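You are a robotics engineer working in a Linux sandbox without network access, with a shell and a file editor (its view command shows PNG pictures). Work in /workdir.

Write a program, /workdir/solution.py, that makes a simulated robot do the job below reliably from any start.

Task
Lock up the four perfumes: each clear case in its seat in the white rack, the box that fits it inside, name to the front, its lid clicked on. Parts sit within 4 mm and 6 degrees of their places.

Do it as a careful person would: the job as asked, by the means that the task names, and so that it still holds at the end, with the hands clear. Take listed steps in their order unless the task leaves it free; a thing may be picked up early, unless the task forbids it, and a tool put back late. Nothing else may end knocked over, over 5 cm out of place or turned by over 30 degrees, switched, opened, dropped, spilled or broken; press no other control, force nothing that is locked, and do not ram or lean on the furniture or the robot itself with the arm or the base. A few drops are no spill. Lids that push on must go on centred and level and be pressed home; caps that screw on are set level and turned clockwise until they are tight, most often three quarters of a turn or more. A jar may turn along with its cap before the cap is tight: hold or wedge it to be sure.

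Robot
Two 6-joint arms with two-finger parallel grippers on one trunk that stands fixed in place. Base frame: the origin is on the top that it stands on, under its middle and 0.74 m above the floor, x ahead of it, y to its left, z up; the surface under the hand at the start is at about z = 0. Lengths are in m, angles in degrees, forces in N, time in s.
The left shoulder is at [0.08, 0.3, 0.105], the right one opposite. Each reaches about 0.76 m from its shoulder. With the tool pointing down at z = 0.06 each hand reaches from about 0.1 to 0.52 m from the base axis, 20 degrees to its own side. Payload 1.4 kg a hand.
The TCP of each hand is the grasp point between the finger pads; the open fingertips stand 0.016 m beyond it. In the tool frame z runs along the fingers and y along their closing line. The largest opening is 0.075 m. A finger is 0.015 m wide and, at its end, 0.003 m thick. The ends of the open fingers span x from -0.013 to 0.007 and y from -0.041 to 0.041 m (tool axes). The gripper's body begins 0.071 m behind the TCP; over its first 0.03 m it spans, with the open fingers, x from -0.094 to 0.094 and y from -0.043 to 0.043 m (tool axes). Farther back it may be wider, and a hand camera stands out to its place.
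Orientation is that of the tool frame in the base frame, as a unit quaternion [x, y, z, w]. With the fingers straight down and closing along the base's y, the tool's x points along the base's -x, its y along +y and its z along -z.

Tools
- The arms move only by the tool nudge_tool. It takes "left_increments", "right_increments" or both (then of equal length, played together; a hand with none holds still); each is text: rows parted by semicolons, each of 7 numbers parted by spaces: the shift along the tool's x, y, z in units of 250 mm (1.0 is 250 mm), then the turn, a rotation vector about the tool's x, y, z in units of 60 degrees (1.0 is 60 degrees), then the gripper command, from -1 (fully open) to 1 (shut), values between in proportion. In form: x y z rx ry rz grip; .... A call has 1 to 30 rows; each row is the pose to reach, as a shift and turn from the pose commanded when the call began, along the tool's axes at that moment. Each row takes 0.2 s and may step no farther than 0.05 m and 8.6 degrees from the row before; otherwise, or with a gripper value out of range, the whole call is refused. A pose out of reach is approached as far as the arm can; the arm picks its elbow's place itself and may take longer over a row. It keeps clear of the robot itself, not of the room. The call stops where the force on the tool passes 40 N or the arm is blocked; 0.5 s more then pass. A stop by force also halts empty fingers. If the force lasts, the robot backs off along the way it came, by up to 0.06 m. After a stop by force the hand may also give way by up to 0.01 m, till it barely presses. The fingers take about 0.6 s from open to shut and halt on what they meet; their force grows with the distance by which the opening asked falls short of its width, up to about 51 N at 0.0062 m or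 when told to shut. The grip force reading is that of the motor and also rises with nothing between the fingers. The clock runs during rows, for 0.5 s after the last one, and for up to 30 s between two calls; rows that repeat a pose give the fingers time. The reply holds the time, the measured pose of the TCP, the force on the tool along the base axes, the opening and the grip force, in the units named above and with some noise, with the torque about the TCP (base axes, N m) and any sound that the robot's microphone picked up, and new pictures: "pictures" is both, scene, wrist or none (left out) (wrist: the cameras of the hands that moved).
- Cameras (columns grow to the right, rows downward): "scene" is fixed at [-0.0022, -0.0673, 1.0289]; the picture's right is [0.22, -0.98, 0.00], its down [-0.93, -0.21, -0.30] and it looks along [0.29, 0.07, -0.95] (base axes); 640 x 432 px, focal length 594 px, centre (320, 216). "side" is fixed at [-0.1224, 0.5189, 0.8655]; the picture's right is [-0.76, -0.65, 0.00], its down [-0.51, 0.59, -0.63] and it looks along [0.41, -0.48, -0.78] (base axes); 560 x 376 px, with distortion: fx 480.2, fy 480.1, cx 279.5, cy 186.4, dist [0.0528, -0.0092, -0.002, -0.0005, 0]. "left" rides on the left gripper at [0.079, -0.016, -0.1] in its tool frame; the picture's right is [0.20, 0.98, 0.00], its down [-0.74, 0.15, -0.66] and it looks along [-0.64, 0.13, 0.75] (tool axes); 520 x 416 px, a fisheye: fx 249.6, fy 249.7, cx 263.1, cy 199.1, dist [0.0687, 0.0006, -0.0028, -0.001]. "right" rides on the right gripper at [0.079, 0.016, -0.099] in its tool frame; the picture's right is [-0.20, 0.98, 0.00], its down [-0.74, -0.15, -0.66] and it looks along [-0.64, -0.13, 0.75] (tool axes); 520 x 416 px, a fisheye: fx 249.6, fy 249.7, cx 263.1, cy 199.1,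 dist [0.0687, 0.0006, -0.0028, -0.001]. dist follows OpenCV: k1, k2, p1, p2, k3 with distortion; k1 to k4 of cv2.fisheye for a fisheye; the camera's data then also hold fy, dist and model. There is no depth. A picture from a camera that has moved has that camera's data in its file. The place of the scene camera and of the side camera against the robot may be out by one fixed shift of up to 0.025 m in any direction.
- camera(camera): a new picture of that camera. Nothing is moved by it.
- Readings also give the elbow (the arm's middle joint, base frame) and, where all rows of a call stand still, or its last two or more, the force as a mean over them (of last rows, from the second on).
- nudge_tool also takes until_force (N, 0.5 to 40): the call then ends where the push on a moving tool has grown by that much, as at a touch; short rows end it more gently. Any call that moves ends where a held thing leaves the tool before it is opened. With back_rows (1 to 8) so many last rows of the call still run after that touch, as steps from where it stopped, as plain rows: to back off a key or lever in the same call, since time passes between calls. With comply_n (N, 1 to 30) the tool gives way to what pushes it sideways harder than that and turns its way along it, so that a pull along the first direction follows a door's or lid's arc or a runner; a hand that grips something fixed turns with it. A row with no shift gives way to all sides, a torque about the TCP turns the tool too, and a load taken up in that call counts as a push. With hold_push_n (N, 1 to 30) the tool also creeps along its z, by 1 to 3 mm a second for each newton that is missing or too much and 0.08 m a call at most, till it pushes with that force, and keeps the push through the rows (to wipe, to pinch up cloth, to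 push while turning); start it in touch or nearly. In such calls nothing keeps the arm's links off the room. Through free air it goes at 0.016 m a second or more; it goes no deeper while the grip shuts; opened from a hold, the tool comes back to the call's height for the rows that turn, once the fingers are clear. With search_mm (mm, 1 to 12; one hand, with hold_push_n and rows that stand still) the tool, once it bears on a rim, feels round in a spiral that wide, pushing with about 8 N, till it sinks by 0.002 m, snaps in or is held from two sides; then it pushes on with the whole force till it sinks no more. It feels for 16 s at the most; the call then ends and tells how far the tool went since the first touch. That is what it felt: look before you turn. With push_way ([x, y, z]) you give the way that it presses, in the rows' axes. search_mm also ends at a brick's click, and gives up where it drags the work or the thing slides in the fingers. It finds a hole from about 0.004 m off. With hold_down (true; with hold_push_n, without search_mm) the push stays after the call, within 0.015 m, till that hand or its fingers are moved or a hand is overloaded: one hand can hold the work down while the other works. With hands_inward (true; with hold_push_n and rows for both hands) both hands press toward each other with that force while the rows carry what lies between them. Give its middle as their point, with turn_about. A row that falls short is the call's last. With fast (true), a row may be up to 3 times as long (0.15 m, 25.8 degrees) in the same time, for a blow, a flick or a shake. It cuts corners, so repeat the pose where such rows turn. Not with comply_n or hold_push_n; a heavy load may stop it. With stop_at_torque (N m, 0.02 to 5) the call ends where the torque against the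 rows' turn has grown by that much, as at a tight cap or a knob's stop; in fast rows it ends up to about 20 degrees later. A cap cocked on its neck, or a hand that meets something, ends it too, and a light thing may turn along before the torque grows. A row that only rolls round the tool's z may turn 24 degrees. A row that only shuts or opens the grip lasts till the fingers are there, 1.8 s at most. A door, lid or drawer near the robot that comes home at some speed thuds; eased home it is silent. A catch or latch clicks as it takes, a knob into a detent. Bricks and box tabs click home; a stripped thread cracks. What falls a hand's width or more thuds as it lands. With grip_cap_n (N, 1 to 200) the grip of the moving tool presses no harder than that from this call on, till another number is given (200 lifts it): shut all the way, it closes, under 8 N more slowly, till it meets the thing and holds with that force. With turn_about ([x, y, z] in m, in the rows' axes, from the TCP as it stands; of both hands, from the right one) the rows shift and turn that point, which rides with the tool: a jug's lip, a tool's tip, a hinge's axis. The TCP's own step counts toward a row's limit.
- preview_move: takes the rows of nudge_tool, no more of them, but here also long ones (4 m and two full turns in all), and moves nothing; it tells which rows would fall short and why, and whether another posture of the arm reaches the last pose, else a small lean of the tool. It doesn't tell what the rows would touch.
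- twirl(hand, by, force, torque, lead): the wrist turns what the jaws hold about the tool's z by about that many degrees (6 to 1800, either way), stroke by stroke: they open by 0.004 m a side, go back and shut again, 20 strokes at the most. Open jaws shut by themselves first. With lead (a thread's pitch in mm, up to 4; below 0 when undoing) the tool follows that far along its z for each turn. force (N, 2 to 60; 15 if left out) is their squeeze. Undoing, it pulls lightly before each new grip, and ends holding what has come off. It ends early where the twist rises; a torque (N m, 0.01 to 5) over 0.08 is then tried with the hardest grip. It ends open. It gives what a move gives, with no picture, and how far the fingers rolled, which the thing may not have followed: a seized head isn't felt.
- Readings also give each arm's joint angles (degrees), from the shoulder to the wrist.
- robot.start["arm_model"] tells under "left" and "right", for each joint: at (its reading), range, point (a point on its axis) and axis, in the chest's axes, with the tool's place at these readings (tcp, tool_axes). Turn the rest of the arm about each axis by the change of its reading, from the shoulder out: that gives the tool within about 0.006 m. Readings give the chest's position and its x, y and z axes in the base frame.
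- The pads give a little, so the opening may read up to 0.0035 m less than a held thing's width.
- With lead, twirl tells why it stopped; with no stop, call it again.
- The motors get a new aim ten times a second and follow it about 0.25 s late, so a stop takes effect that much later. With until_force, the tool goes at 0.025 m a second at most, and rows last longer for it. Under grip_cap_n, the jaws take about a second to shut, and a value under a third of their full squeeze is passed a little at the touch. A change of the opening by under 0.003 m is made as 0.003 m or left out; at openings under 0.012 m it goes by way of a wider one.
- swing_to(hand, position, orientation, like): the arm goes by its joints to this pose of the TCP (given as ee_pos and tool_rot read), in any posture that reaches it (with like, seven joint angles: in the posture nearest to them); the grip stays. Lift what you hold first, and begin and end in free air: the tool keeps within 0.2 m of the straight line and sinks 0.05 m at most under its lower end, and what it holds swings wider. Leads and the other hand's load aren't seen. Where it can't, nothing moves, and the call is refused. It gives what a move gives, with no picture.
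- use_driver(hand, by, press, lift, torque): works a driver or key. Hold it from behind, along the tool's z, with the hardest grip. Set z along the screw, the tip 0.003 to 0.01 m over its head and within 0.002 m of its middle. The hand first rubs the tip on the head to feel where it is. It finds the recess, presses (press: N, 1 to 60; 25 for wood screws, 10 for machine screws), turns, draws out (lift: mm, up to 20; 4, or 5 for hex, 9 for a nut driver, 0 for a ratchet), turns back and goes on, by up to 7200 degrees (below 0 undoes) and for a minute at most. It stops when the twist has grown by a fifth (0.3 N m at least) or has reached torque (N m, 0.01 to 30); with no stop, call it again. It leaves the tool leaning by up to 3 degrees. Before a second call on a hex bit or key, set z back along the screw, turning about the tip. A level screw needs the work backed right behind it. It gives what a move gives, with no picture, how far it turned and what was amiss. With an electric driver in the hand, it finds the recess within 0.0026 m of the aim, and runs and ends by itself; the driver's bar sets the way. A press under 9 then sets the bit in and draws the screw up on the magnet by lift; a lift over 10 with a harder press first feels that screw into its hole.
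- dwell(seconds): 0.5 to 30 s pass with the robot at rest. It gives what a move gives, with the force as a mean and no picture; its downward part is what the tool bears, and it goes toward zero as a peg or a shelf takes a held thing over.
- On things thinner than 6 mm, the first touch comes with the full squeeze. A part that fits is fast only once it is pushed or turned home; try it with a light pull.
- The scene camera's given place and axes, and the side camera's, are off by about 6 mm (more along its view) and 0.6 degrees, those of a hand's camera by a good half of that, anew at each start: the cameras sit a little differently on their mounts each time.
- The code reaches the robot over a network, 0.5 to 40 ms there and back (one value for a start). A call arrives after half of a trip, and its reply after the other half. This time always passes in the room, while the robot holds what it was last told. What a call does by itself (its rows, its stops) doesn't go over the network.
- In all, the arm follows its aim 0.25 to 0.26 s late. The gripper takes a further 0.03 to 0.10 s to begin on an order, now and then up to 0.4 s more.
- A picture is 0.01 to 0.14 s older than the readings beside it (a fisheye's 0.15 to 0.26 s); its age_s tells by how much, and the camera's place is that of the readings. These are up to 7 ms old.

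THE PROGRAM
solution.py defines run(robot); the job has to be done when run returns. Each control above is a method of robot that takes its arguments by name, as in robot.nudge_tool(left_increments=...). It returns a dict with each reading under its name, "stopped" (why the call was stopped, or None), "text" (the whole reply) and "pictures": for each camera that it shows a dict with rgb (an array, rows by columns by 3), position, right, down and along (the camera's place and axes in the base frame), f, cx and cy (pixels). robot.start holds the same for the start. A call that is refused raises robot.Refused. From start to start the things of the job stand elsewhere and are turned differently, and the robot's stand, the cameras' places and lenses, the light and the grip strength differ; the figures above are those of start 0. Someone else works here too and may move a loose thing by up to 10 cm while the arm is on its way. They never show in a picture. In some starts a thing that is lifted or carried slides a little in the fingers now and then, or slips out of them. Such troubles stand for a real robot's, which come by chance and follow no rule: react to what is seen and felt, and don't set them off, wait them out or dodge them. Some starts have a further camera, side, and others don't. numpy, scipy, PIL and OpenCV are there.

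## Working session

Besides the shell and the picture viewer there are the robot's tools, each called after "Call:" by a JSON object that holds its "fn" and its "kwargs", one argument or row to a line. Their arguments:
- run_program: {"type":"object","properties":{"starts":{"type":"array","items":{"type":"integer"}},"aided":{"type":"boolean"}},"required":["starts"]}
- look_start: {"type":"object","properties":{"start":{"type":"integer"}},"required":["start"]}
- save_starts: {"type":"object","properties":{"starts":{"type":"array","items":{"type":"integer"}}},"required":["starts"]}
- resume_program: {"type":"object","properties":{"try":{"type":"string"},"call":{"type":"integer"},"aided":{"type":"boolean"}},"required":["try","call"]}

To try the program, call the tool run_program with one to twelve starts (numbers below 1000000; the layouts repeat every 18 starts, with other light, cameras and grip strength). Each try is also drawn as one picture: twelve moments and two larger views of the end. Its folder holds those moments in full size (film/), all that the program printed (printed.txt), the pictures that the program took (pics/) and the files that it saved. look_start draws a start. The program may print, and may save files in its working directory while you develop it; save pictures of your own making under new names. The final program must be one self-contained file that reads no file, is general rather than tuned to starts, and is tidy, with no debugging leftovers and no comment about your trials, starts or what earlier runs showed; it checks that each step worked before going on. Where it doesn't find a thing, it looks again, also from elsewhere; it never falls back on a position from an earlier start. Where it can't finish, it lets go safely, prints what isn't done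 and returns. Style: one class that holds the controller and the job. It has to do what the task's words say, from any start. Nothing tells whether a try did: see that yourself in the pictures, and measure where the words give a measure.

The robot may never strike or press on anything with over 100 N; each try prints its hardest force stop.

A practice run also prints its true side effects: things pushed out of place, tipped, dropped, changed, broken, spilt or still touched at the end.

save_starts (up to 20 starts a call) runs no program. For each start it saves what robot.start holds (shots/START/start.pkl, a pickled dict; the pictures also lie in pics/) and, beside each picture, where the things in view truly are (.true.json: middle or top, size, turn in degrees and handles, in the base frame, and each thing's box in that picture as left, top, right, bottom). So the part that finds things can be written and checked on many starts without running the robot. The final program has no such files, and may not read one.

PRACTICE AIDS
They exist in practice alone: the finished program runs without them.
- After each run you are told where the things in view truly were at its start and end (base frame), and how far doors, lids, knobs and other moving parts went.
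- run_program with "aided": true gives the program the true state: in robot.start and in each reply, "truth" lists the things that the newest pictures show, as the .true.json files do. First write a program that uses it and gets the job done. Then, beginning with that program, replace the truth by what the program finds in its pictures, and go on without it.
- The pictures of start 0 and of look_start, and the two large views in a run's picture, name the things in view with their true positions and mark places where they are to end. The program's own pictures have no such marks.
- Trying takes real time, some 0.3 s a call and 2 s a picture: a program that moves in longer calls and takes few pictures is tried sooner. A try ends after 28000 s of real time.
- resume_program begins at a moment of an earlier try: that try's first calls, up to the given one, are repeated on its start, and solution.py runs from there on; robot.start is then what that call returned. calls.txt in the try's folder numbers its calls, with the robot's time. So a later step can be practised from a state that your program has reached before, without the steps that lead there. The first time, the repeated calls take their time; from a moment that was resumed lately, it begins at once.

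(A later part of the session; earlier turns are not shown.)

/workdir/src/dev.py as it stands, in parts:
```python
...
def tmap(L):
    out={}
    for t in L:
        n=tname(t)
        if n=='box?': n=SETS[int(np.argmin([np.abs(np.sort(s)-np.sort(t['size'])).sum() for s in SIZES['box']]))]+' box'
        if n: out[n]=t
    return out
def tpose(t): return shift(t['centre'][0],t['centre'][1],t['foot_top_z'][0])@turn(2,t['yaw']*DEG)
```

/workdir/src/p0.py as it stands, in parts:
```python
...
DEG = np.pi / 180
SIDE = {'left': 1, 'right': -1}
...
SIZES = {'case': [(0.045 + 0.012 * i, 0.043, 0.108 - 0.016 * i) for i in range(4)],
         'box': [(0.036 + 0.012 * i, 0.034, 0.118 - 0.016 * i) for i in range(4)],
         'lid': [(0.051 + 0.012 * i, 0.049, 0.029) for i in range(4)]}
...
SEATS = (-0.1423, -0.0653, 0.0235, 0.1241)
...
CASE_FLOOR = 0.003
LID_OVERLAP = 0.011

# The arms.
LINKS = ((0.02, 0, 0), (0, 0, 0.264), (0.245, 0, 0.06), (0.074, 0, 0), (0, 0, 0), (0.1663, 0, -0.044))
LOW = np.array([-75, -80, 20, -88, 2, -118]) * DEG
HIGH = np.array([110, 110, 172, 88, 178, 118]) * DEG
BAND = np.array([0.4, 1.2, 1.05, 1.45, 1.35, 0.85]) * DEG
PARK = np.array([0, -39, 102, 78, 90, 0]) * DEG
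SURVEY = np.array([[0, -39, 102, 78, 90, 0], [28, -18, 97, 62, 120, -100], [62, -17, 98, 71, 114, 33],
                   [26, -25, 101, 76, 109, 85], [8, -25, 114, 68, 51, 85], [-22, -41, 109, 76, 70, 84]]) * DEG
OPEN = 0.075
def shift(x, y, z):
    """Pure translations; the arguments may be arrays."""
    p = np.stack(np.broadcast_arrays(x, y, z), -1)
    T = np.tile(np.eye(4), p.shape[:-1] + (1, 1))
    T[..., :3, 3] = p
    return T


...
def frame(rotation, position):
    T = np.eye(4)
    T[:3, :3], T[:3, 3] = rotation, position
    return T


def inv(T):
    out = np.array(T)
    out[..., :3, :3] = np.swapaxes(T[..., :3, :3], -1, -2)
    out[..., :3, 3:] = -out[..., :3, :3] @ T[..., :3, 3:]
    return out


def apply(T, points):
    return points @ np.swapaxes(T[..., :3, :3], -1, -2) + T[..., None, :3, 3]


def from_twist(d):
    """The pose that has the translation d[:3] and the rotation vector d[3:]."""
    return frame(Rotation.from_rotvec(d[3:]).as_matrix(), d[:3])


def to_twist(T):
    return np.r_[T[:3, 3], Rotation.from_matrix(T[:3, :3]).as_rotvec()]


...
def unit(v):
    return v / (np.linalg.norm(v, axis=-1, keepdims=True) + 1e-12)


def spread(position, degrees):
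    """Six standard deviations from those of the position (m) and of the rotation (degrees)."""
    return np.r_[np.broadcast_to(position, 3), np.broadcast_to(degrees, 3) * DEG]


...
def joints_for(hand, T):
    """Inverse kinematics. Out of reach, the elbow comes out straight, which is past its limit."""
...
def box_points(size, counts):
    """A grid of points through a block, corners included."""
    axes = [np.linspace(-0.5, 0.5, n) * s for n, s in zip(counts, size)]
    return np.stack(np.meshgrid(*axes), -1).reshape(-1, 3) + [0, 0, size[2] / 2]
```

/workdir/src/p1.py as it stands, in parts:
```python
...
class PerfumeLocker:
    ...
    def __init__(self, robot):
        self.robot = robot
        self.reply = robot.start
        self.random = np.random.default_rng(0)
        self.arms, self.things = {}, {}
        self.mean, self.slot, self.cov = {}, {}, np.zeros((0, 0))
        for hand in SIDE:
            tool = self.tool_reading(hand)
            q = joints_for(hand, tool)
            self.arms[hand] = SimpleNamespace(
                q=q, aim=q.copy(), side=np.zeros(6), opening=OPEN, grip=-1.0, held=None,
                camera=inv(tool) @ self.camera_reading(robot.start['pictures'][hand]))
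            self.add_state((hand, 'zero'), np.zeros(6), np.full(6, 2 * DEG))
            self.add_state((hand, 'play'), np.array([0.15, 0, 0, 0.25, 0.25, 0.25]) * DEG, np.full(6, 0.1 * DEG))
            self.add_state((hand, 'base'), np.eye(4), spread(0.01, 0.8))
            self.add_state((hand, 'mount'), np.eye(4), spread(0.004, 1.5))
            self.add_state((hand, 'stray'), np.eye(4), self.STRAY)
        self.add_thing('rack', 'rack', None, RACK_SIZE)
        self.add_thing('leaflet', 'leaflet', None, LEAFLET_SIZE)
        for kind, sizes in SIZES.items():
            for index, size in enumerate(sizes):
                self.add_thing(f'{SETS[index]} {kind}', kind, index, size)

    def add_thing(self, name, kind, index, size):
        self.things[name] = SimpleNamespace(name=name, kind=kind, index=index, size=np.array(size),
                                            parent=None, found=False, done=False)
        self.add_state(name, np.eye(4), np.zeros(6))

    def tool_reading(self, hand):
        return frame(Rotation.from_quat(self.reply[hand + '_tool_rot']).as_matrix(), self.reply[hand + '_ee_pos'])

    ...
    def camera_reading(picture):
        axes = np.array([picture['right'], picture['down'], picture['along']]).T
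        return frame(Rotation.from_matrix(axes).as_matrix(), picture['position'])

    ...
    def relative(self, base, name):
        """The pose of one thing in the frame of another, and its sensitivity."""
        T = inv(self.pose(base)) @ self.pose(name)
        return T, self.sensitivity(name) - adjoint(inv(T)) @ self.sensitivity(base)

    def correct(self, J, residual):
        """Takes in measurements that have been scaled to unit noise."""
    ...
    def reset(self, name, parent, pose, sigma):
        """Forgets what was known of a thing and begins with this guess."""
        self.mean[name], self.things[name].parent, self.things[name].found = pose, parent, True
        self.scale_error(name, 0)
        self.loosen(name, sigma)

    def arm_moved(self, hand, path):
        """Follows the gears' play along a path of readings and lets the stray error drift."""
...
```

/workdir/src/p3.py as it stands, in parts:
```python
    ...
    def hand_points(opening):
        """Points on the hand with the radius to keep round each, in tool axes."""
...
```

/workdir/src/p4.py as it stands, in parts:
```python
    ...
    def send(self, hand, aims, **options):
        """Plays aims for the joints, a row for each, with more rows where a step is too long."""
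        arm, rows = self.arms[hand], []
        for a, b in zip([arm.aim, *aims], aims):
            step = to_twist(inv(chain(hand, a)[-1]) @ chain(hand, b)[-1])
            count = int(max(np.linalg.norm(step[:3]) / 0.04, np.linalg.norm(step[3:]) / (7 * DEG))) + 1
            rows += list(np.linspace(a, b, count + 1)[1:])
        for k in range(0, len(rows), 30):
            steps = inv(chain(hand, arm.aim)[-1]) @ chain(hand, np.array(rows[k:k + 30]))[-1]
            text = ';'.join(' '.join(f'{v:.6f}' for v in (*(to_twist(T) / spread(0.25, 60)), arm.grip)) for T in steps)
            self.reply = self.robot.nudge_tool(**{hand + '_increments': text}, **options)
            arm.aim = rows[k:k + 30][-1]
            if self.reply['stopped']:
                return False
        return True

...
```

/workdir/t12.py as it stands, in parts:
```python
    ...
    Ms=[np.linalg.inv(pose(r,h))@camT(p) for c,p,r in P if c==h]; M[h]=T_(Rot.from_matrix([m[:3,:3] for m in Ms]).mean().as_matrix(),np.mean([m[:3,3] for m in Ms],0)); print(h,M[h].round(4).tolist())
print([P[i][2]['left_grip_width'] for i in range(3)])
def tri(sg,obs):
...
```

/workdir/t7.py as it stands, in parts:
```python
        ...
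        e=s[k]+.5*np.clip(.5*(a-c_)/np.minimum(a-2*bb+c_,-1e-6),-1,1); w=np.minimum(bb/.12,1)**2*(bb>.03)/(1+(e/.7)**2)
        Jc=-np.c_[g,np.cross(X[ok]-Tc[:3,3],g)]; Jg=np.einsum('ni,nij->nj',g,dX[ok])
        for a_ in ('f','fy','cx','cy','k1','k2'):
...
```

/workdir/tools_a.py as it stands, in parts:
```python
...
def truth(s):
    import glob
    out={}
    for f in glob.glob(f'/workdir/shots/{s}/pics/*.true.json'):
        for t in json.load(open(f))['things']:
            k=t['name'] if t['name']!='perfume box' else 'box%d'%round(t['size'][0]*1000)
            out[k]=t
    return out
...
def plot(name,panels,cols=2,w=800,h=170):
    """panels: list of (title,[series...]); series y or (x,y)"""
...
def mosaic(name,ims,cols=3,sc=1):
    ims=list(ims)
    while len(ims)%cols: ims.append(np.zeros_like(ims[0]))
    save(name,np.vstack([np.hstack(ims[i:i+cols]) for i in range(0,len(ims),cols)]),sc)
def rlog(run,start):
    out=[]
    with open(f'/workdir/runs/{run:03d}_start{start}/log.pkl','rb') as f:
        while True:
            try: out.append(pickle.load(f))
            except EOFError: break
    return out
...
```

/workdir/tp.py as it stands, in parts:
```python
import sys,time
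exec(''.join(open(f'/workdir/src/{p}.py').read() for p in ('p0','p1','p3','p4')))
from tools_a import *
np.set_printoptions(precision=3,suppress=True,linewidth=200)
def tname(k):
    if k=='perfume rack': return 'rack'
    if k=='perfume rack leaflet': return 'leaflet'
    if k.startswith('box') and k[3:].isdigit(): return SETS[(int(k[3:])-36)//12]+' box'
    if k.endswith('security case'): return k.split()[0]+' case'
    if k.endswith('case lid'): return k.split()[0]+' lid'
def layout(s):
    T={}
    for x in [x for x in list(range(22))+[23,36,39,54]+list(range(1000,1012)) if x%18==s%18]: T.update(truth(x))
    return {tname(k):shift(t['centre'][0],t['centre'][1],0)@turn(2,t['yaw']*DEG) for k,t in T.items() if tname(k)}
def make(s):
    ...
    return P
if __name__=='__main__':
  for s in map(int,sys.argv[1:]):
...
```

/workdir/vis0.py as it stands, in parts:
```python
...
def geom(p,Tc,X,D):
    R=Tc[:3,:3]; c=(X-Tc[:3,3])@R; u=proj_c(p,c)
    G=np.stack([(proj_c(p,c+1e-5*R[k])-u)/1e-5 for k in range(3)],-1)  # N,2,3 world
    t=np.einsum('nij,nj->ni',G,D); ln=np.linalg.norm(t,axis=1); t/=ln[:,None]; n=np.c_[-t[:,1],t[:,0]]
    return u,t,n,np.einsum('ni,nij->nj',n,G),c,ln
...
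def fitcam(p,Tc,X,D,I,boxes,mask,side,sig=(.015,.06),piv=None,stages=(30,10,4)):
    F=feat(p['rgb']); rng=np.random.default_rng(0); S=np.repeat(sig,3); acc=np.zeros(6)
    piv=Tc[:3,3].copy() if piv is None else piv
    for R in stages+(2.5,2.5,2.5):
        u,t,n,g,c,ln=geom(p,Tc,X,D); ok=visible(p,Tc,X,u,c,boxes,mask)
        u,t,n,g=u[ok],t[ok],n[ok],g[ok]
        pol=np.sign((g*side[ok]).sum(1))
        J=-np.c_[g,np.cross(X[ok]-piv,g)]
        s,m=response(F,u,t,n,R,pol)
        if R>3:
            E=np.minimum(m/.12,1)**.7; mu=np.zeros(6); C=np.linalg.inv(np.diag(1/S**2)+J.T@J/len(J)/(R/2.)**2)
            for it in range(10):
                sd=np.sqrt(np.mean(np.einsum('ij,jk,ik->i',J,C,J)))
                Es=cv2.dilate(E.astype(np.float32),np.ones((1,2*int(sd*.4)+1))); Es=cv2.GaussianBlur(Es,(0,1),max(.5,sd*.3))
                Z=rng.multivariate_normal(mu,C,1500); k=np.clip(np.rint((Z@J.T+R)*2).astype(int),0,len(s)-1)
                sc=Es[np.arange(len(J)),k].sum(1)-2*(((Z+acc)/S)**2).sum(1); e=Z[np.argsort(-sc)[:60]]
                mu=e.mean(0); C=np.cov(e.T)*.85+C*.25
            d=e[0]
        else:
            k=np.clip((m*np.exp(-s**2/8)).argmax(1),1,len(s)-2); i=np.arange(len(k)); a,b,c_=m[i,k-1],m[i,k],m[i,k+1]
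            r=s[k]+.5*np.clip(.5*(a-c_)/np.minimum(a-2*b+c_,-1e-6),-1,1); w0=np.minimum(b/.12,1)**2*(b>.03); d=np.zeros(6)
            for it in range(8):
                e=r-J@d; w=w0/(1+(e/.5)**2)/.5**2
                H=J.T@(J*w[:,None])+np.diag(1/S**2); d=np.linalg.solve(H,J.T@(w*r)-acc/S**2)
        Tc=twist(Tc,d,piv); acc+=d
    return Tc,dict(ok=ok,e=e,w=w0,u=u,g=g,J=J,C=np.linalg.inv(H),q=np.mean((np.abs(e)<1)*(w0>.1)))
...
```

View /workdir/v/m0.png

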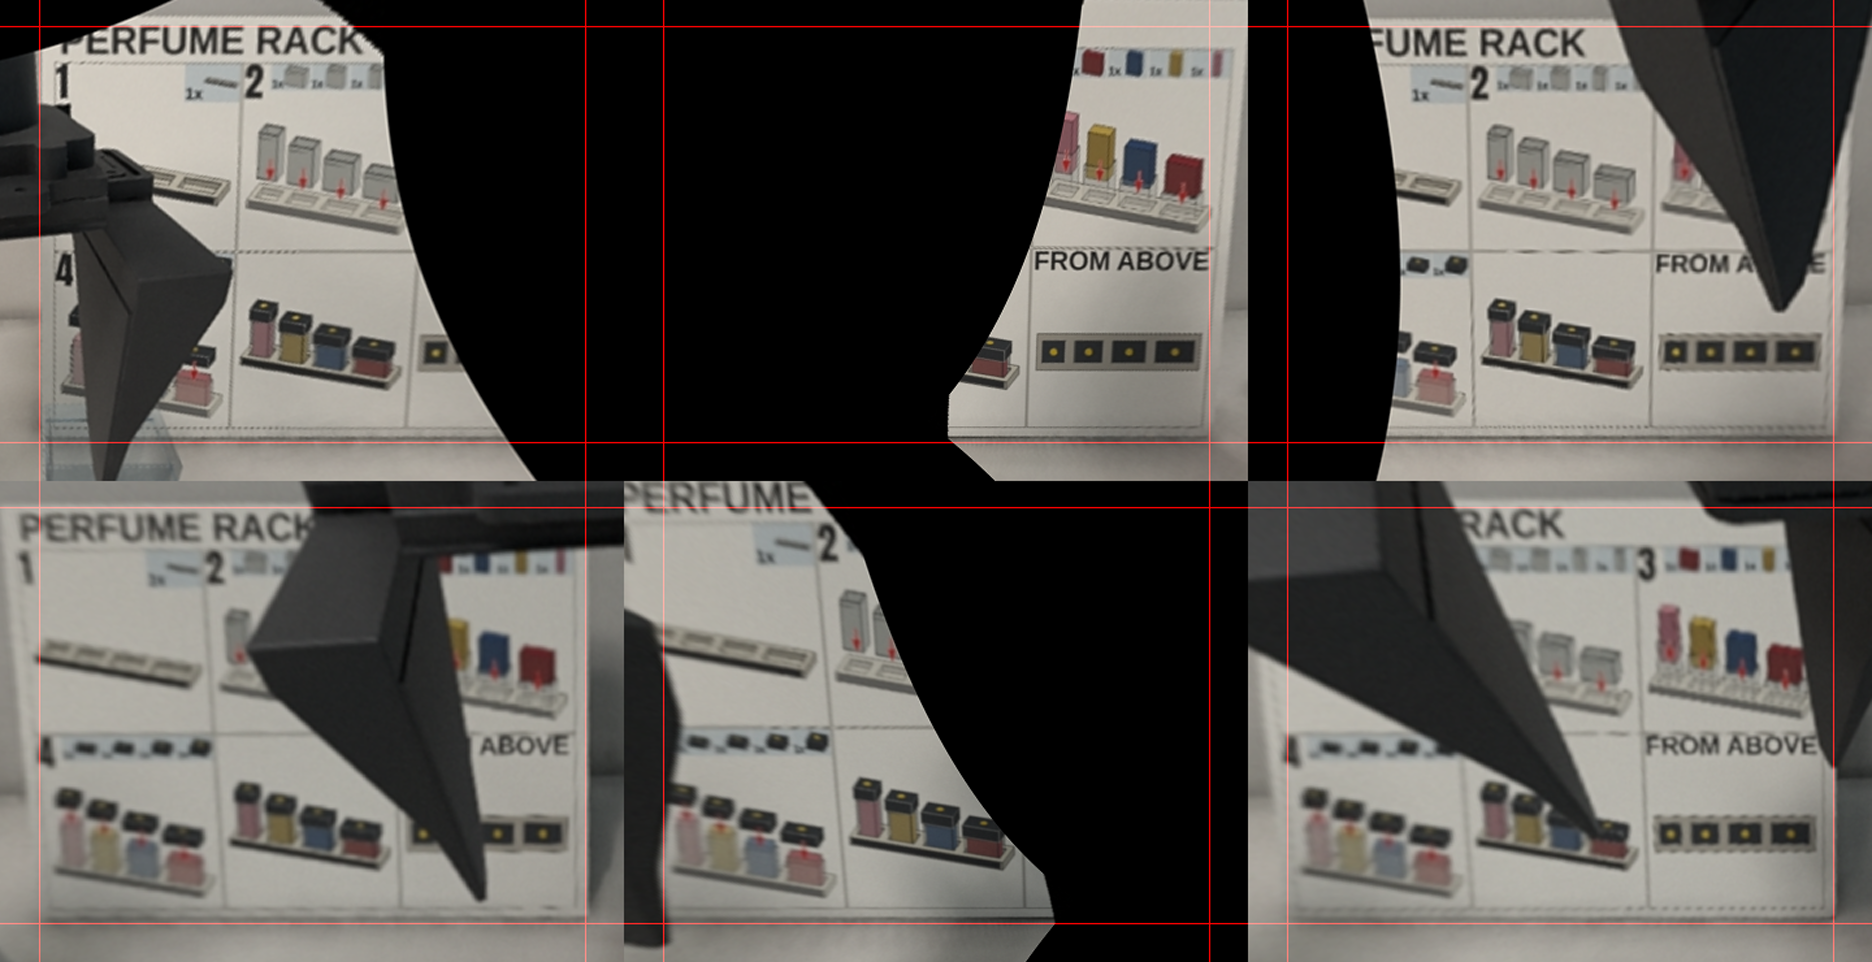

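```bash
cd /workdir/src; cat > p2.py <<'E'

    # ------------------------------------------------------------------ pictures and edges

    @staticmethod
    def outline(kind, size):
        """Points on a thing's edges.

        An edge is a CORNER between the faces with the normals a and b, or else a STEP or a LINE
        on the face with the normal a, with b across it, toward the side that is less like the thing.
        """
        (w, d, h), (x, y, z), edges = size, np.eye(3), []

        def rectangle(middle, u, v, style, normal, sign=1):
            for p, q in ((u, v), (-u, v), (v, u), (-v, u)):
                edges.append((middle + p - q, middle + p + q, style, normal, sign * unit(p)))

        if kind == 'rack':
            rectangle(h * z, w / 2 * x, d / 2 * y, STEP, z)
            rectangle(-d / 2 * y + h / 2 * z, STRIP[0] / 2 * x, STRIP[1] / 2 * z, STEP, -y, -1)
            del edges[3]
            for seat, case in zip(SEATS, SIZES['case']):
                rectangle(seat * x + h * z, (case[0] / 2 + SEAT_RIM) * x, (case[1] / 2 + SEAT_RIM) * y, STEP, z, -1)
        elif kind == 'leaflet':
            up, normal, foot = np.array([0, 0.5, 0.866]), np.array([0, -0.866, 0.5]), np.array([0, -d / 2, 0.002])
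            edges += [(foot + s * up - 0.2 * x, foot + s * up + 0.2 * x, LINE, normal, up) for s in (0.009, 0.138, 0.268)]
            edges += [(foot + s * x + 0.01 * up, foot + s * x + 0.268 * up, LINE, normal, x) for s in (-0.203, -0.068, 0.068, 0.203)]
        else:
            rectangle(0 * z, w / 2 * x, d / 2 * y, CORNER, -z)
            rectangle(h * z, w / 2 * x, d / 2 * y, CORNER, z)
            edges += [(a * w / 2 * x + b * d / 2 * y, a * w / 2 * x + b * d / 2 * y + h * z, CORNER, a * x, b * y)
                      for a in (-1, 1) for b in (-1, 1)]
        if kind == 'case':
            rectangle((h - RING) * z, w / 2 * x, d / 2 * y, LINE, 0 * z)
        rows = []
        for k, (start, end, style, a, b) in enumerate(edges):
            length = np.linalg.norm(end - start)
            count = max(3, int(length / {'rack': 0.006, 'leaflet': 0.012}.get(kind, 0.004)))
            rows += [(start + (end - start) * s / length, unit(end - start), style, a, b, k)
                     for s in np.linspace(0.003, length - 0.003, count)]
        if kind == 'lid':
            for k, angle in enumerate(np.arange(12) * 30 * DEG):
                out = np.array([np.cos(angle), np.sin(angle), 0])
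                rows.append((h * z + DOT * out, np.cross(z, out), STEP, z, -out, len(edges) + k // 3))
        return SimpleNamespace(**dict(zip(('points', 'along', 'style', 'a', 'b', 'edge'), map(np.array, zip(*rows)))))

    @staticmethod
    def project(picture, points):
        """Pixels of points in the camera's frame."""
        lens = picture.lens
        radius = np.hypot(points[..., 0], points[..., 1]) + 1e-9
        angle = np.minimum(np.arctan2(radius, points[..., 2]), 1.5)
        k, square = [float(v) for v in lens['dist']], angle * angle
        scale = angle * (1 + square * (k[0] + square * (k[1] + square * (k[2] + square * k[3])))) / radius
        return np.stack([lens['f'] * points[..., 0] * scale + lens['cx'], lens['fy'] * points[..., 1] * scale + lens['cy']], -1)

    @staticmethod
    def lookup(image, pixels):
        """The nearest pixels' values; outside the picture, those of its border."""
        return image[np.clip(pixels[..., 1] + 0.5, 0, image.shape[0] - 1).astype(np.int32),
                     np.clip(pixels[..., 0] + 0.5, 0, image.shape[1] - 1).astype(np.int32)]

    def picture(self, hand):
        """A new picture of the hand's camera, with its colours balanced and the gripper masked out."""
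        arm, data = self.arms[hand], self.robot.camera(camera=hand)['pictures'][hand]
        self.arm_moved(hand, [joints_for(hand, self.camera_reading(data) @ inv(arm.camera))])
        rgb = data['rgb'].astype(np.float32)
        picture = SimpleNamespace(hand=hand, lens=data, q=arm.q, side=arm.side, cues={}, used=set())
        logs = np.log(rgb[::3, ::3] + 10)
        level = np.percentile(logs[..., 1], 90)
        chroma = (logs - logs[..., 1:2])[logs[..., 1] > level - 0.4]
        arm.white = np.median(chroma, 0) if arm.white is None else arm.white
        for _ in range(4):
            near = np.linalg.norm(chroma - arm.white, axis=1)
            arm.white = np.median(chroma[near <= max(0.07, np.percentile(near, 5))], 0)
        picture.rgb = ((rgb + 10) / np.exp(level + arm.white)).astype(np.float32)
        picture.free = self.free_pixels(picture)
        return picture

    def free_pixels(self, picture):
        """Where the picture shows neither the gripper nor the lens's rim."""
        arm, lens = self.arms[picture.hand], picture.lens
        rows, columns = np.indices(picture.rgb.shape[:2])
        gripper = np.zeros(rows.shape, np.uint8)
        points = self.hand_points(self.reply[picture.hand + '_grip_width'])
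        fingers = points[points[:, 3] == 0, :3]
        for part in (fingers[fingers[:, 1] > 0], fingers[fingers[:, 1] < 0],
                     box_points((0.1, 0.15, 0.07), (3, 9, 5)) + [-0.042, 0, -0.138]):
            cv2.fillConvexPoly(gripper, cv2.convexHull(self.project(picture, apply(inv(arm.camera), part)).astype(np.int32)), 1)
        dark = cv2.blur(picture.rgb.max(2), (3, 3)) < 0.55
        hidden = (cv2.dilate(gripper, np.ones((21, 21))) > 0) & dark | (cv2.erode(gripper, np.ones((15, 15))) > 0)
        hidden |= np.hypot(columns - lens['cx'], rows - lens['cy']) > 288
        hidden[[0, -1]] = hidden[:, [0, -1]] = True
        return cv2.dilate(hidden.astype(np.uint8), np.ones((7, 7))) == 0

    @staticmethod
    def cue(picture, thing):
        """How much each pixel looks like the thing: about 1 on it and 0 on the table."""
        key = (thing.kind, thing.index if thing.kind == 'box' else None)
        if key not in picture.cues:
            red, green, blue = cv2.split(np.log(cv2.GaussianBlur(picture.rgb, (0, 0), 0.6)))
            if thing.kind == 'case':
                cue = np.clip(((green + blue) / 2 - red) / 0.1, -2, 4) * np.clip((green + 1.5) / 0.5, 0, 1)
            elif thing.kind == 'rack':
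                cue = 1 + green / 0.3
            elif thing.kind == 'lid':
                cue = np.clip((-np.maximum(np.maximum(red, green), blue) - 0.3) / 0.6, -0.3, 1.3)
            elif thing.kind == 'leaflet':
                grey = cv2.GaussianBlur(green, (0, 0), 0.5)
                cue = np.clip(cv2.morphologyEx(grey, cv2.MORPH_BLACKHAT, np.ones((7, 7))) / 0.06, 0, 1.5)
            else:
                hue, least, most = BOX_COLOURS[thing.index]
                strength = np.hypot(red - green, blue - green)
                off = np.angle(np.exp(1j * (np.arctan2(blue - green, red - green) - hue * DEG)))
                cue = np.exp(-(off / (30 * DEG)) ** 4) * np.clip(strength / least, 0, 1) * np.clip(4 - 3 * strength / most, 0, 1)
            picture.cues[key] = cue.astype(np.float32)
        return picture.cues[key]

    def unhidden(self, eye, points, thing):
        """Which points of a thing no other opaque thing hides from the eye (all in the table's frame)."""
        free = np.ones(points.shape[:-1], bool)
        for other in self.things.values():
            if other.found and other is not thing and other.kind in ('rack', 'box', 'lid'):
                T = inv(self.pose(other.name) @ shift(0, 0, other.size[2] / 2))
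                start = apply(T, eye[None])[0]
                way, half = apply(T, points) - start + 1e-12, other.size / 2 + 0.001
                a, b = (-half - start) / way, (half - start) / way
                enter, leave = np.minimum(a, b).max(-1), np.maximum(a, b).min(-1)
                free &= ~((enter < leave) & (enter < 1) & (leave > 0))
        return free

    def edges_in_view(self, picture, thing, pose):
        """The thing's edge points that show if it has this pose in the camera's frame."""
        model, camera = thing.outline, self.pose(picture.hand) @ self.arms[picture.hand].camera
        points = apply(pose, model.points)
        pixels = self.project(picture, points)
        sight = unit(inv(pose)[:3, 3] - model.points)
        face_a, face_b = (sight * model.a).sum(1), (sight * model.b).sum(1)
        corner = model.style == CORNER
        inner = corner & (face_a > 0.15) & (face_b > 0.15) & (thing.kind != 'case')
        shown = np.where(corner, (face_a * face_b < 0) | inner, (face_a > 0.2) | ~model.a.any(1))
        shown &= self.lookup(picture.free, pixels) & self.unhidden(camera[:3, 3], apply(camera, points), thing)
        slope = np.stack([self.project(picture, points + 1e-5 * axis) - pixels for axis in pose[:3, :3].T], -1) / 1e-5
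        along = np.einsum('nij,nj->ni', slope, model.along)
        shown &= np.linalg.norm(along, axis=1) > 0.25 * np.linalg.norm(slope, axis=(1, 2)) / np.sqrt(2)
        normal = unit(along[:, ::-1] * [1, -1])
        gradient = np.einsum('ni,nij->nj', normal, slope)
        outward = np.where((gradient * (model.b + model.a * corner[:, None])).sum(1) < 0, -1, 1)[:, None]
        return SimpleNamespace(
            pixels=pixels[shown], normal=(normal * outward)[shown], inner=inner[shown], index=np.flatnonzero(shown),
            J=(np.c_[gradient, np.cross(model.points, gradient)] * outward)[shown],
            line=model.style[shown] == LINE, edge=model.edge[shown])

    def edge_strength(self, picture, thing, edges, reach):
        """How well an edge fits at each half pixel across each edge point; 1 is a clear edge."""
        offsets = np.arange(-2 * reach - 5, 2 * reach + 6) / 2
        grid = edges.pixels[:, None] + offsets[:, None] * edges.normal[:, None]
        along, image = edges.normal[:, None, ::-1] * [1, -1], np.dstack([self.cue(picture, thing), picture.rgb])
        profile = np.mean([cv2.remap(image, (grid + s * along).astype(np.float32), None, cv2.INTER_CUBIC,
                                     borderMode=cv2.BORDER_REPLICATE) for s in (-2, -1, 0, 1, 2)], 0)
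        cue, rgb, middle = profile[..., 0], profile[..., 1:], profile[:, 5:-5, 0]
        fall = cue[:, 3:-7] - cue[:, 7:-3]
        if thing.kind in ('case', 'leaflet'):
            ridge = middle - (cue[:, :-10] + cue[:, 10:]) / 2
            strength = np.where(edges.line[:, None], ridge, fall) / 0.35
        else:
            change = np.linalg.norm(rgb[:, 3:-7] - rgb[:, 7:-3], axis=2) / (0.1 + rgb.mean((1, 2)))[:, None] / 0.15
            strength = change * np.where(edges.inner[:, None], 0.7, np.where(fall > -0.02, 1, 0.3 * (thing.kind == 'box')))
        return np.maximum(strength, 0) * self.lookup(picture.free, grid[:, 5:-5])

    def search_step(self, strength, J, mean, cov):
        """The twist, drawn from the given spread, that lays the most edge points on edges."""
        weight, table = np.linalg.inv(cov), np.minimum(strength, 1.3).astype(np.float32) ** 0.7
        table -= 0.7 * cv2.blur(table, (25, 1))
        centre, scatter, rows = np.zeros(6), cov, np.arange(len(J))
        for _ in range(9):
            width = np.sqrt(np.einsum('ij,jk,ik', J, scatter, J) / len(J))
            smooth = cv2.GaussianBlur(cv2.dilate(table, np.ones((1, 2 * int(0.4 * width) + 1))), (0, 1), max(0.5, 0.3 * width))
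            tries = centre + self.random.standard_normal((700, 6)) @ np.linalg.cholesky(scatter + 1e-14 * np.eye(6)).T
            columns = np.clip(2 * tries @ J.T + table.shape[1] / 2, 0, table.shape[1] - 1).astype(int)
            score = 100 * smooth[rows, columns].mean(1) - 0.7 * (((tries - mean) @ weight) * (tries - mean)).sum(1)
            best = tries[np.argsort(-score)[:35]]
            centre, scatter = best.mean(0), 0.9 * np.cov(best.T) + 0.2 * scatter
        return best[:5].mean(0)

    def fit(self, picture, thing, guess, cov):
        """Fits a thing's edges, from a guess of its pose in the camera's frame and that guess's covariance."""
        pose, limit = guess, 40
        for stage in range(6):
            edges = self.edges_in_view(picture, thing, pose)
            if (~edges.inner).sum() < 12:
                return None
            J, back = edges.J, to_twist(inv(pose) @ guess)
            reach = int(np.clip(3 * np.sqrt(np.einsum('ij,jk,ik', J, cov, J) / len(J)), 3, limit))
            strength = self.edge_strength(picture, thing, edges, reach)
            if reach > 3:
                near = np.linalg.inv(np.linalg.inv(cov) + J.T @ J / len(J) / limit ** 2 * 4)
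                pose = pose @ from_twist(self.search_step(strength, J, back, near if stage else cov))
                limit = max(3, reach // 3)
                continue
            offsets, rows = np.arange(-6, 7) / 2, np.arange(len(J))
            k = np.clip((strength * np.exp(-offsets ** 2 / 10)).argmax(1), 1, 11)
            k = np.clip(k + np.argmax([strength[rows, k + i] for i in (-1, 0, 1)], 0) - 1, 1, 11)
            before, peak, after = (strength[rows, k + i] for i in (-1, 0, 1))
            found = offsets[k] + 0.5 * np.clip(0.5 * (before - after) / np.minimum(before - 2 * peak + after, -1e-6), -1, 1)
            clear, step = np.clip(peak, 0, 1) ** 2 * (peak > 0.3), np.zeros(6)
            for _ in range(6):
                share = clear / (1 + ((found - J @ step) / 0.7) ** 2) ** 2
                weight = share / (0.35 ** 2 + np.bincount(edges.edge, share)[edges.edge] * 0.25 ** 2)
                information = J.T @ (J * weight[:, None])
                step = np.linalg.solve(information + np.linalg.inv(cov), J.T @ (weight * found) + np.linalg.solve(cov, back))
            pose, limit = pose @ from_twist(step), 3
            if stage > 0 and np.abs(J @ step).mean() < 0.15 or stage == 5:
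                break
        error = found - J @ step
        matched = ((np.abs(error) < 1) & (peak > 0.4))[~edges.inner]
        return SimpleNamespace(pose=pose, information=information, pull=J.T @ (weight * error), edges=edges, error=error,
                               weight=share, quality=matched.mean(), count=len(matched), peak=peak)

    def measure(self, picture, thing, slack):
        """Fits a thing near where it is expected; slack is how far it may have moved unseen."""
        hand, mount = picture.hand, self.arms[picture.hand].camera
        pose, J = self.relative(hand, thing.name)
        cov = J @ self.cov @ J.T + np.diag(slack ** 2 + spread(0.0005, 0.3) ** 2)
        return self.fit(picture, thing, inv(mount) @ pose, cov)

    def absorb(self, picture, thing, fit):
        """Hands a fit to the filter."""
        pose, J = self.relative(picture.hand, thing.name)
        scale = spread(0.001, 1)
        values, vectors = np.linalg.eigh(fit.information * np.outer(scale, scale))
        values, vectors = values[values > 1e-3], vectors[:, values > 1e-3]
        offset = to_twist(inv(pose) @ self.arms[picture.hand].camera @ fit.pose) / scale
        residual = vectors.T @ offset + vectors.T @ (fit.pull * scale) / values
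        weight = 1 / np.sqrt(1 / values + 0.1 ** 2)
        self.correct(weight[:, None] * (vectors.T / scale) @ J, weight * residual)
        picture.used.add(thing.name)
E
python3 - <<'E'
import re
s=open('p0.py').read()
s=s.replace("LID_OVERLAP = 0.011\n","""LID_OVERLAP = 0.011

# What the parts look like.
CORNER, STEP, LINE = range(3)
STRIP = (0.345, 0.015)
SEAT_RIM = 0.001
RING = 0.011
DOT = 0.0085
BOX_COLOURS = ((24, 0.25, 0.7), (-80, 0.35, 1.5), (126, 0.4, 1.5), (13, 0.7, 2.5))
""")
open('p0.py','w').write(s)
s=open('p1.py').read()
s=s.replace("held=None,\n","held=None, white=None,\n").replace("parent=None, found=False, done=False)","outline=self.outline(kind, size), parent=None, found=False, done=False)")
open('p1.py','w').write(s)
E
cd ..; sed -i "s/('p0','p1','p3','p4')/('p0','p1','p2','p3','p4','dev')/; s/^def tname(k)/def tname0(k)/; s/{tname(k):shift/{tname0(k):shift/; s/if tname(k)}/if tname0(k)}/" tp.py
cat > tv.py <<'E'
from tp import *
class Replay:
    def __init__(s,L):
        s.start=L[0][2]; s.L=L; s.i=0
    def camera(s,camera): return s.L[s.i][2]
def survey(run,st):
    L=rlog(run,st); R=Replay(L); P=PerfumeLocker(R); pics=[]; TR=tmap(L[0][2].get('truth',[]))
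    for i,(n,k,r) in enumerate(L):
        R.i=i
        if n=='nudge_tool':
            P.reply=r
            for h in SIDE: P.arm_moved(h,[joints_for(h,P.tool_reading(h))])
        if n=='camera':
            pics.append(P.picture(k['camera'])); pics[-1].truth=tmap(r.get('truth',[]))
            for kk,t in pics[-1].truth.items(): TR.setdefault(kk,t)
    return P,pics,TR
def recall(P,p): P.arm_moved(p.hand,[p.q]); P.arms[p.hand].side=p.side
def canvas(p,sc=1,mask=True):
    im=p.lens['rgb'].copy()
    if mask: im[~p.free]=im[~p.free]//2+np.array([50,0,50],np.uint8)
    return cv2.resize(im,None,fx=sc,fy=sc,interpolation=cv2.INTER_CUBIC)
def drawfit(im,f,sc=1,name=''):
    for u,e,pk in zip(f.edges.pixels,f.error,f.peak):
        cv2.circle(im,tuple(np.round(((u+.5)*sc-.5)*16).astype(int)),12,(0,255,0) if abs(e)<1 and pk>.4 else (255,0,0),-1,cv2.LINE_AA,4)
    cv2.putText(im,'%s%.2f'%(name,f.quality),tuple((f.edges.pixels.mean(0)*sc).astype(int)),0,.4,(0,0,255),1,cv2.LINE_AA)
if __name__=='__main__':
    P,pics,TR=survey(6,int(sys.argv[1]))
    for k,t in TR.items(): P.reset(k,None,tpose(t),spread([.0004,.0004,.0001],[.05,.05,.3]))
    ims=[]
    for i in [4,2,3,5,1,0,10,8,9,11,7,6,12,13,14,15]:
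        p=pics[i]; recall(P,p); im=canvas(p); t0=time.time(); out=''
        for kind in ('rack','lid','box','case','leaflet'):
            for t in P.things.values():
                if t.kind==kind and t.found:
                    f=P.measure(p,t,np.zeros(6))
                    if f is None: continue
                    drawfit(im,f); out+=' %s:%.2f/%d'%(t.name[:2]+t.kind[0],f.quality,f.count)
                    if f.quality>.6 and f.count>25 and kind!='leaflet': P.absorb(p,t,f)
        print(i,'%.2fs'%(time.time()-t0),out); ims.append(im)
    mosaic('m0',ims[:8],4); mosaic('m1',ims[8:],4)
    for h in SIDE: print(h,P.mean[h,'zero']/DEG,to_twist(P.mean[h,'base'])/spread(.001,1),to_twist(P.mean[h,'mount'])/spread(.001,1))
E
python3 tv.py 0
```

```text
4 0.23s  rar:1.00/317 tal:1.00/74 brl:0.84/86 sql:0.77/92 tab:0.86/66 brb:1.00/25 sqc:0.27/33 lel:0.69/137
2 0.26s  rar:0.91/342 tal:1.00/71 tab:0.92/92 slb:0.97/90 brb:1.00/88 sqb:1.00/52 slc:0.52/142 brc:0.79/82 sqc:0.63/150 lel:0.53/144
3 0.11s  rar:0.99/94 sll:1.00/46 tac:0.39/49 slc:0.46/142 brc:0.57/103 sqc:0.49/150 lel:0.83/87
5 0.12s  rar:1.00/130 sll:1.00/66 tac:0.38/136 slc:0.60/142 brc:0.49/146 sqc:0.62/140 lel:0.56/41
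1 0.10s  rar:1.00/70 tac:0.88/80 slc:0.41/142 brc:0.70/146 sqc:0.83/120 lel:0.56/127
0 0.18s  rar:0.26/266 tab:0.47/87 tac:0.44/138 slc:0.48/142 brc:0.55/146 sqc:0.83/112 lel:0.27/168
10 0.22s  rar:1.00/249 tal:0.86/74 sll:1.00/46 brl:0.77/86 sql:0.83/92 tab:0.80/15 brb:1.00/73 lel:0.65/125
8 0.30s  rar:0.97/342 tal:0.81/72 sll:0.97/80 tab:0.90/78 slb:1.00/36 brb:0.99/88 sqb:1.00/86 tac:0.57/90 slc:0.43/142 brc:0.39/146 sqc:0.31/150 lel:0.59/126
9 0.18s  tab:0.96/92 slb:0.83/90 brb:0.82/88 sqb:1.00/86 lel:0.90/39
11 0.19s  rar:1.00/41 tal:0.90/42 brl:0.65/69 tab:0.85/92 slb:0.79/56 brb:0.89/80 sqb:0.97/86
7 0.19s  rar:1.00/60 tab:1.00/74 slb:0.74/84 brb:1.00/12 sqb:0.92/78 lel:0.53/72
6 0.20s  rar:0.99/244 tab:0.87/92 slb:0.96/26 brb:0.97/58 sqb:0.98/86 lel:0.39/163
12 0.10s  rar:0.92/79 tac:0.70/138 slc:0.67/138 brc:0.61/113 sqc:0.84/111 lel:0.67/52
13 0.10s  sll:1.00/36 tac:0.37/138 slc:0.66/142 brc:0.68/73 sqc:0.65/150
14 0.24s  rar:0.99/147 tal:1.00/39 sll:1.00/80 brl:0.85/86 sql:0.93/92 tab:0.79/34 slb:1.00/17 brb:0.91/80 sqb:0.98/86 slc:0.56/25 lel:0.43/75
15 0.18s  rar:0.73/211 tal:0.96/74 sll:1.00/80 sql:1.00/53 slb:0.87/47 brb:0.94/48 sqc:0.94/63 lel:0.55/55
left [ 0.219  0.554  0.397 -1.072  0.679  1.421] [-3.033  1.721 -0.493  0.242 -0.739  0.029] [ 3.095 -3.243 -3.75   0.238 -0.456 -0.451]
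right [-0.528  0.776 -0.499  2.28  -1.71  -1.007] [ 8.379 -5.83  -7.721 -0.739 -1.079  0.252] [ 2.258  1.028 -0.174 -0.072 -0.504  1.222]
```

View /workdir/v/m0.png

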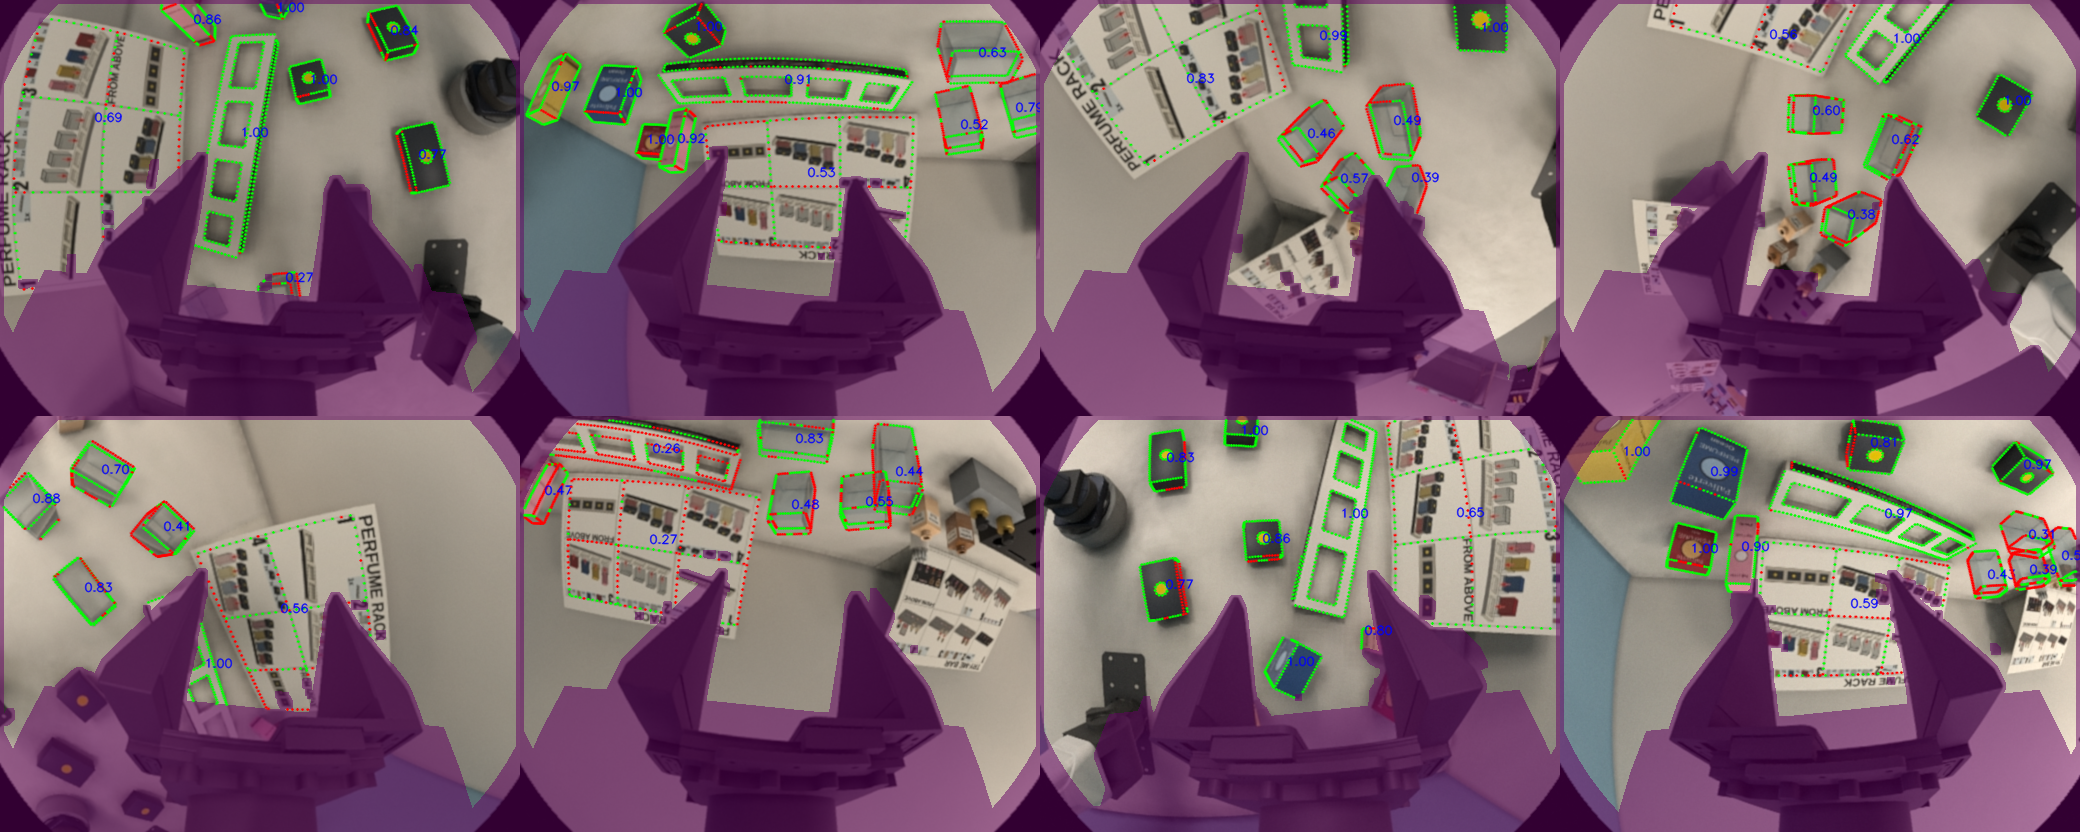

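```bash
cd /workdir; cat > t20.py <<'E'
from tv import *
prof={}; ims=[]
for st in (0,1,3,9,12,16):
    P,pics,TR=survey(6,st)
    for k,t in TR.items(): P.reset(k,None,tpose(t),spread([.0004,.0004,.0001],[.05,.05,.3]))
    for i in [4,2,3,5,1,0,12,13]:
        p=pics[i]; recall(P,p); im=canvas(p,3,False); out=''
        for kind in ('rack','lid','box','case'):
            for t in P.things.values():
                if t.kind==kind and t.found:
                    f=P.measure(p,t,spread(.002,1)*(kind=='case'))
                    if f is None: continue
                    if kind=='rack': out+=' rack %.2f/%d %s'%(f.quality,f.count,to_twist(inv(inv(P.arms[p.hand].camera)@P.relative(p.hand,'rack')[0])@f.pose)/spread(.001,1))
                    if kind!='case':
                        if f.quality>.7 and f.count>25: P.absorb(p,t,f)
                    elif np.linalg.norm(f.pose[:3,3])<.27 and f.count>120:
                        e=f.edges; s=np.arange(-8,8.1,.5); g=(e.pixels[:,None]+s[:,None]*e.normal[:,None]).astype(np.float32)
                        pr=cv2.remap(np.dstack([P.cue(p,t),p.rgb[...,1]]),g,None,cv2.INTER_CUBIC)
                        for k,name in enumerate(('bottom','top','vert','ring')): prof.setdefault(name,[]).append(pr[e.edge//4==k])
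                        drawfit(im,f,3); c=np.clip(e.pixels.mean(0)*3,240,[1320,1000]).astype(int); ims.append(im[c[1]-240:c[1]+240,c[0]-240:c[0]+240].copy())
        print(st,i,out)
plot('w',[(k+' '+n,[(s,np.vstack(v)[...,j].mean(0))]) for k,v in prof.items() for j,n in enumerate(('cue','green'))],2,500,150)
mosaic('m0',ims[:8],4)
E
python3 t20.py
```

```text
0 4  rack 1.00/317 [ 9.643 -1.377 -0.5    0.182 -1.552 -1.625]
0 2  rack 0.91/342 [-9.996  9.376  6.501 -0.911 -0.048  1.346]
0 3  rack 0.99/95 [-3.55   4.907  1.735  0.398  0.102 -0.196]
0 5  rack 1.00/130 [-3.166 -3.07  -4.871 -0.617  0.276  0.028]
0 1  rack 1.00/69 [ 6.33  -3.874 -0.607 -0.09  -0.293 -0.673]
0 0  rack 0.92/244 [ 4.683 -7.833 -7.167 -1.652 -0.106 -0.756]
0 12  rack 0.94/78 [-3.632  7.495  2.642  0.532  0.36  -0.093]
0 13 
1 4  rack 1.00/333 [-12.549  -6.93  -14.769  -4.342   1.14    3.079]
1 2  rack 0.96/342 [-10.37   15.816  15.587   0.806  -1.889   2.732]
1 3  rack 0.91/22 [ 0.159  2.654  2.987  0.42  -0.156  0.057]
1 5  rack 1.00/45 [-3.269  0.634 -4.021 -0.416  0.21   0.051]
1 1  rack 0.99/154 [-7.003 -4.518 -8.015 -0.338  1.499  0.673]
1 0  rack 0.97/308 [ 1.578 -2.261 -2.688 -0.713  0.149 -0.382]
1 12  rack 0.99/128 [-0.304  3.505 -0.505 -0.119  0.334 -0.203]
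1 13  rack 0.96/26 [-0.083  0.935  0.943  0.213  0.08   0.212]
3 4  rack 0.99/337 [ 7.009 -1.176 -2.047 -0.685 -0.998 -0.71 ]
3 2  rack 0.91/342 [-2.044 13.279 14.553  0.156 -1.582  1.997]
3 3  rack 0.93/54 [-3.385  8.061  4.766  0.773 -0.184 -0.386]
3 5  rack 1.00/85 [-4.631 -1.601 -4.87  -0.538  0.272  0.282]
3 1  rack 0.99/124 [ -0.915 -14.781  -4.285  -1.291   0.329  -0.19 ]
3 0  rack 0.97/318 [ 1.627 -5.561 -4.992 -1.063  0.208 -0.439]
3 12  rack 0.92/212 [-2.452  5.624 -0.748 -0.042  0.22   0.047]
3 13  rack 0.85/194 [-0.551 -1.596  1.185  0.179 -0.181 -0.321]
9 4  rack 1.00/287 [ 6.672  4.823  7.43   2.664 -0.878 -1.624]
9 2  rack 0.84/342 [ 8.53   5.709  7.007  0.596 -1.096  1.1  ]
9 3  rack 0.94/125 [-6.674  1.631 -0.59  -0.043  0.409 -0.227]
9 5  rack 0.96/192 [-10.066  -0.488  -5.197  -0.478   0.869   0.27 ]
9 1  rack 1.00/53 [  2.227 -11.931  -3.037  -0.975  -0.17   -0.5  ]
9 0  rack 0.93/217 [-0.305 -4.375 -4.568 -0.711  0.494 -0.477]
9 12  rack 0.85/155 [ 3.187 -0.444  1.812 -0.095 -0.049 -0.65 ]
9 13  rack 1.00/13 [ 0.206  0.429  0.152  0.098 -0.035  0.266]
12 4  rack 0.99/198 [ 0.716  4.281  9.81   2.93  -0.195  0.069]
12 2  rack 0.92/342 [14.481  1.373 11.902 -0.096 -2.393  0.547]
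12 3 
12 5  rack 0.55/33 [ 6.03   3.877  3.755  0.298 -0.499  0.053]
12 1  rack 1.00/12 [-1.486 -3.307 -1.164 -0.263  0.053  0.039]
12 0  rack 1.00/103 [  3.132 -11.884  -2.977  -0.975  -0.044  -0.646]
12 12  rack 0.99/300 [-0.563 -0.748  1.519  0.024 -0.43  -1.022]
12 13  rack 0.90/266 [-1.001  3.461 -0.835 -0.268 -0.088  0.027]
16 4  rack 0.98/262 [11.987  3.989 25.891  0.069 -4.111  1.501]
16 2  rack 0.94/342 [ 3.913 15.826 12.087  0.58  -1.593  1.988]
16 3 
16 5 
16 1  rack 1.00/92 [-10.468  12.911  -4.449   0.853   1.595   1.373]
16 0  rack 0.93/246 [ 1.946  0.535 -5.237 -0.777  0.527 -0.054]
16 12  rack 0.97/332 [ 0.022  0.964 -2.093 -0.054  0.074  0.02 ]
16 13  rack 0.90/30 [  3.404  -8.536 -16.329  -1.882  -0.508  -3.722]
```

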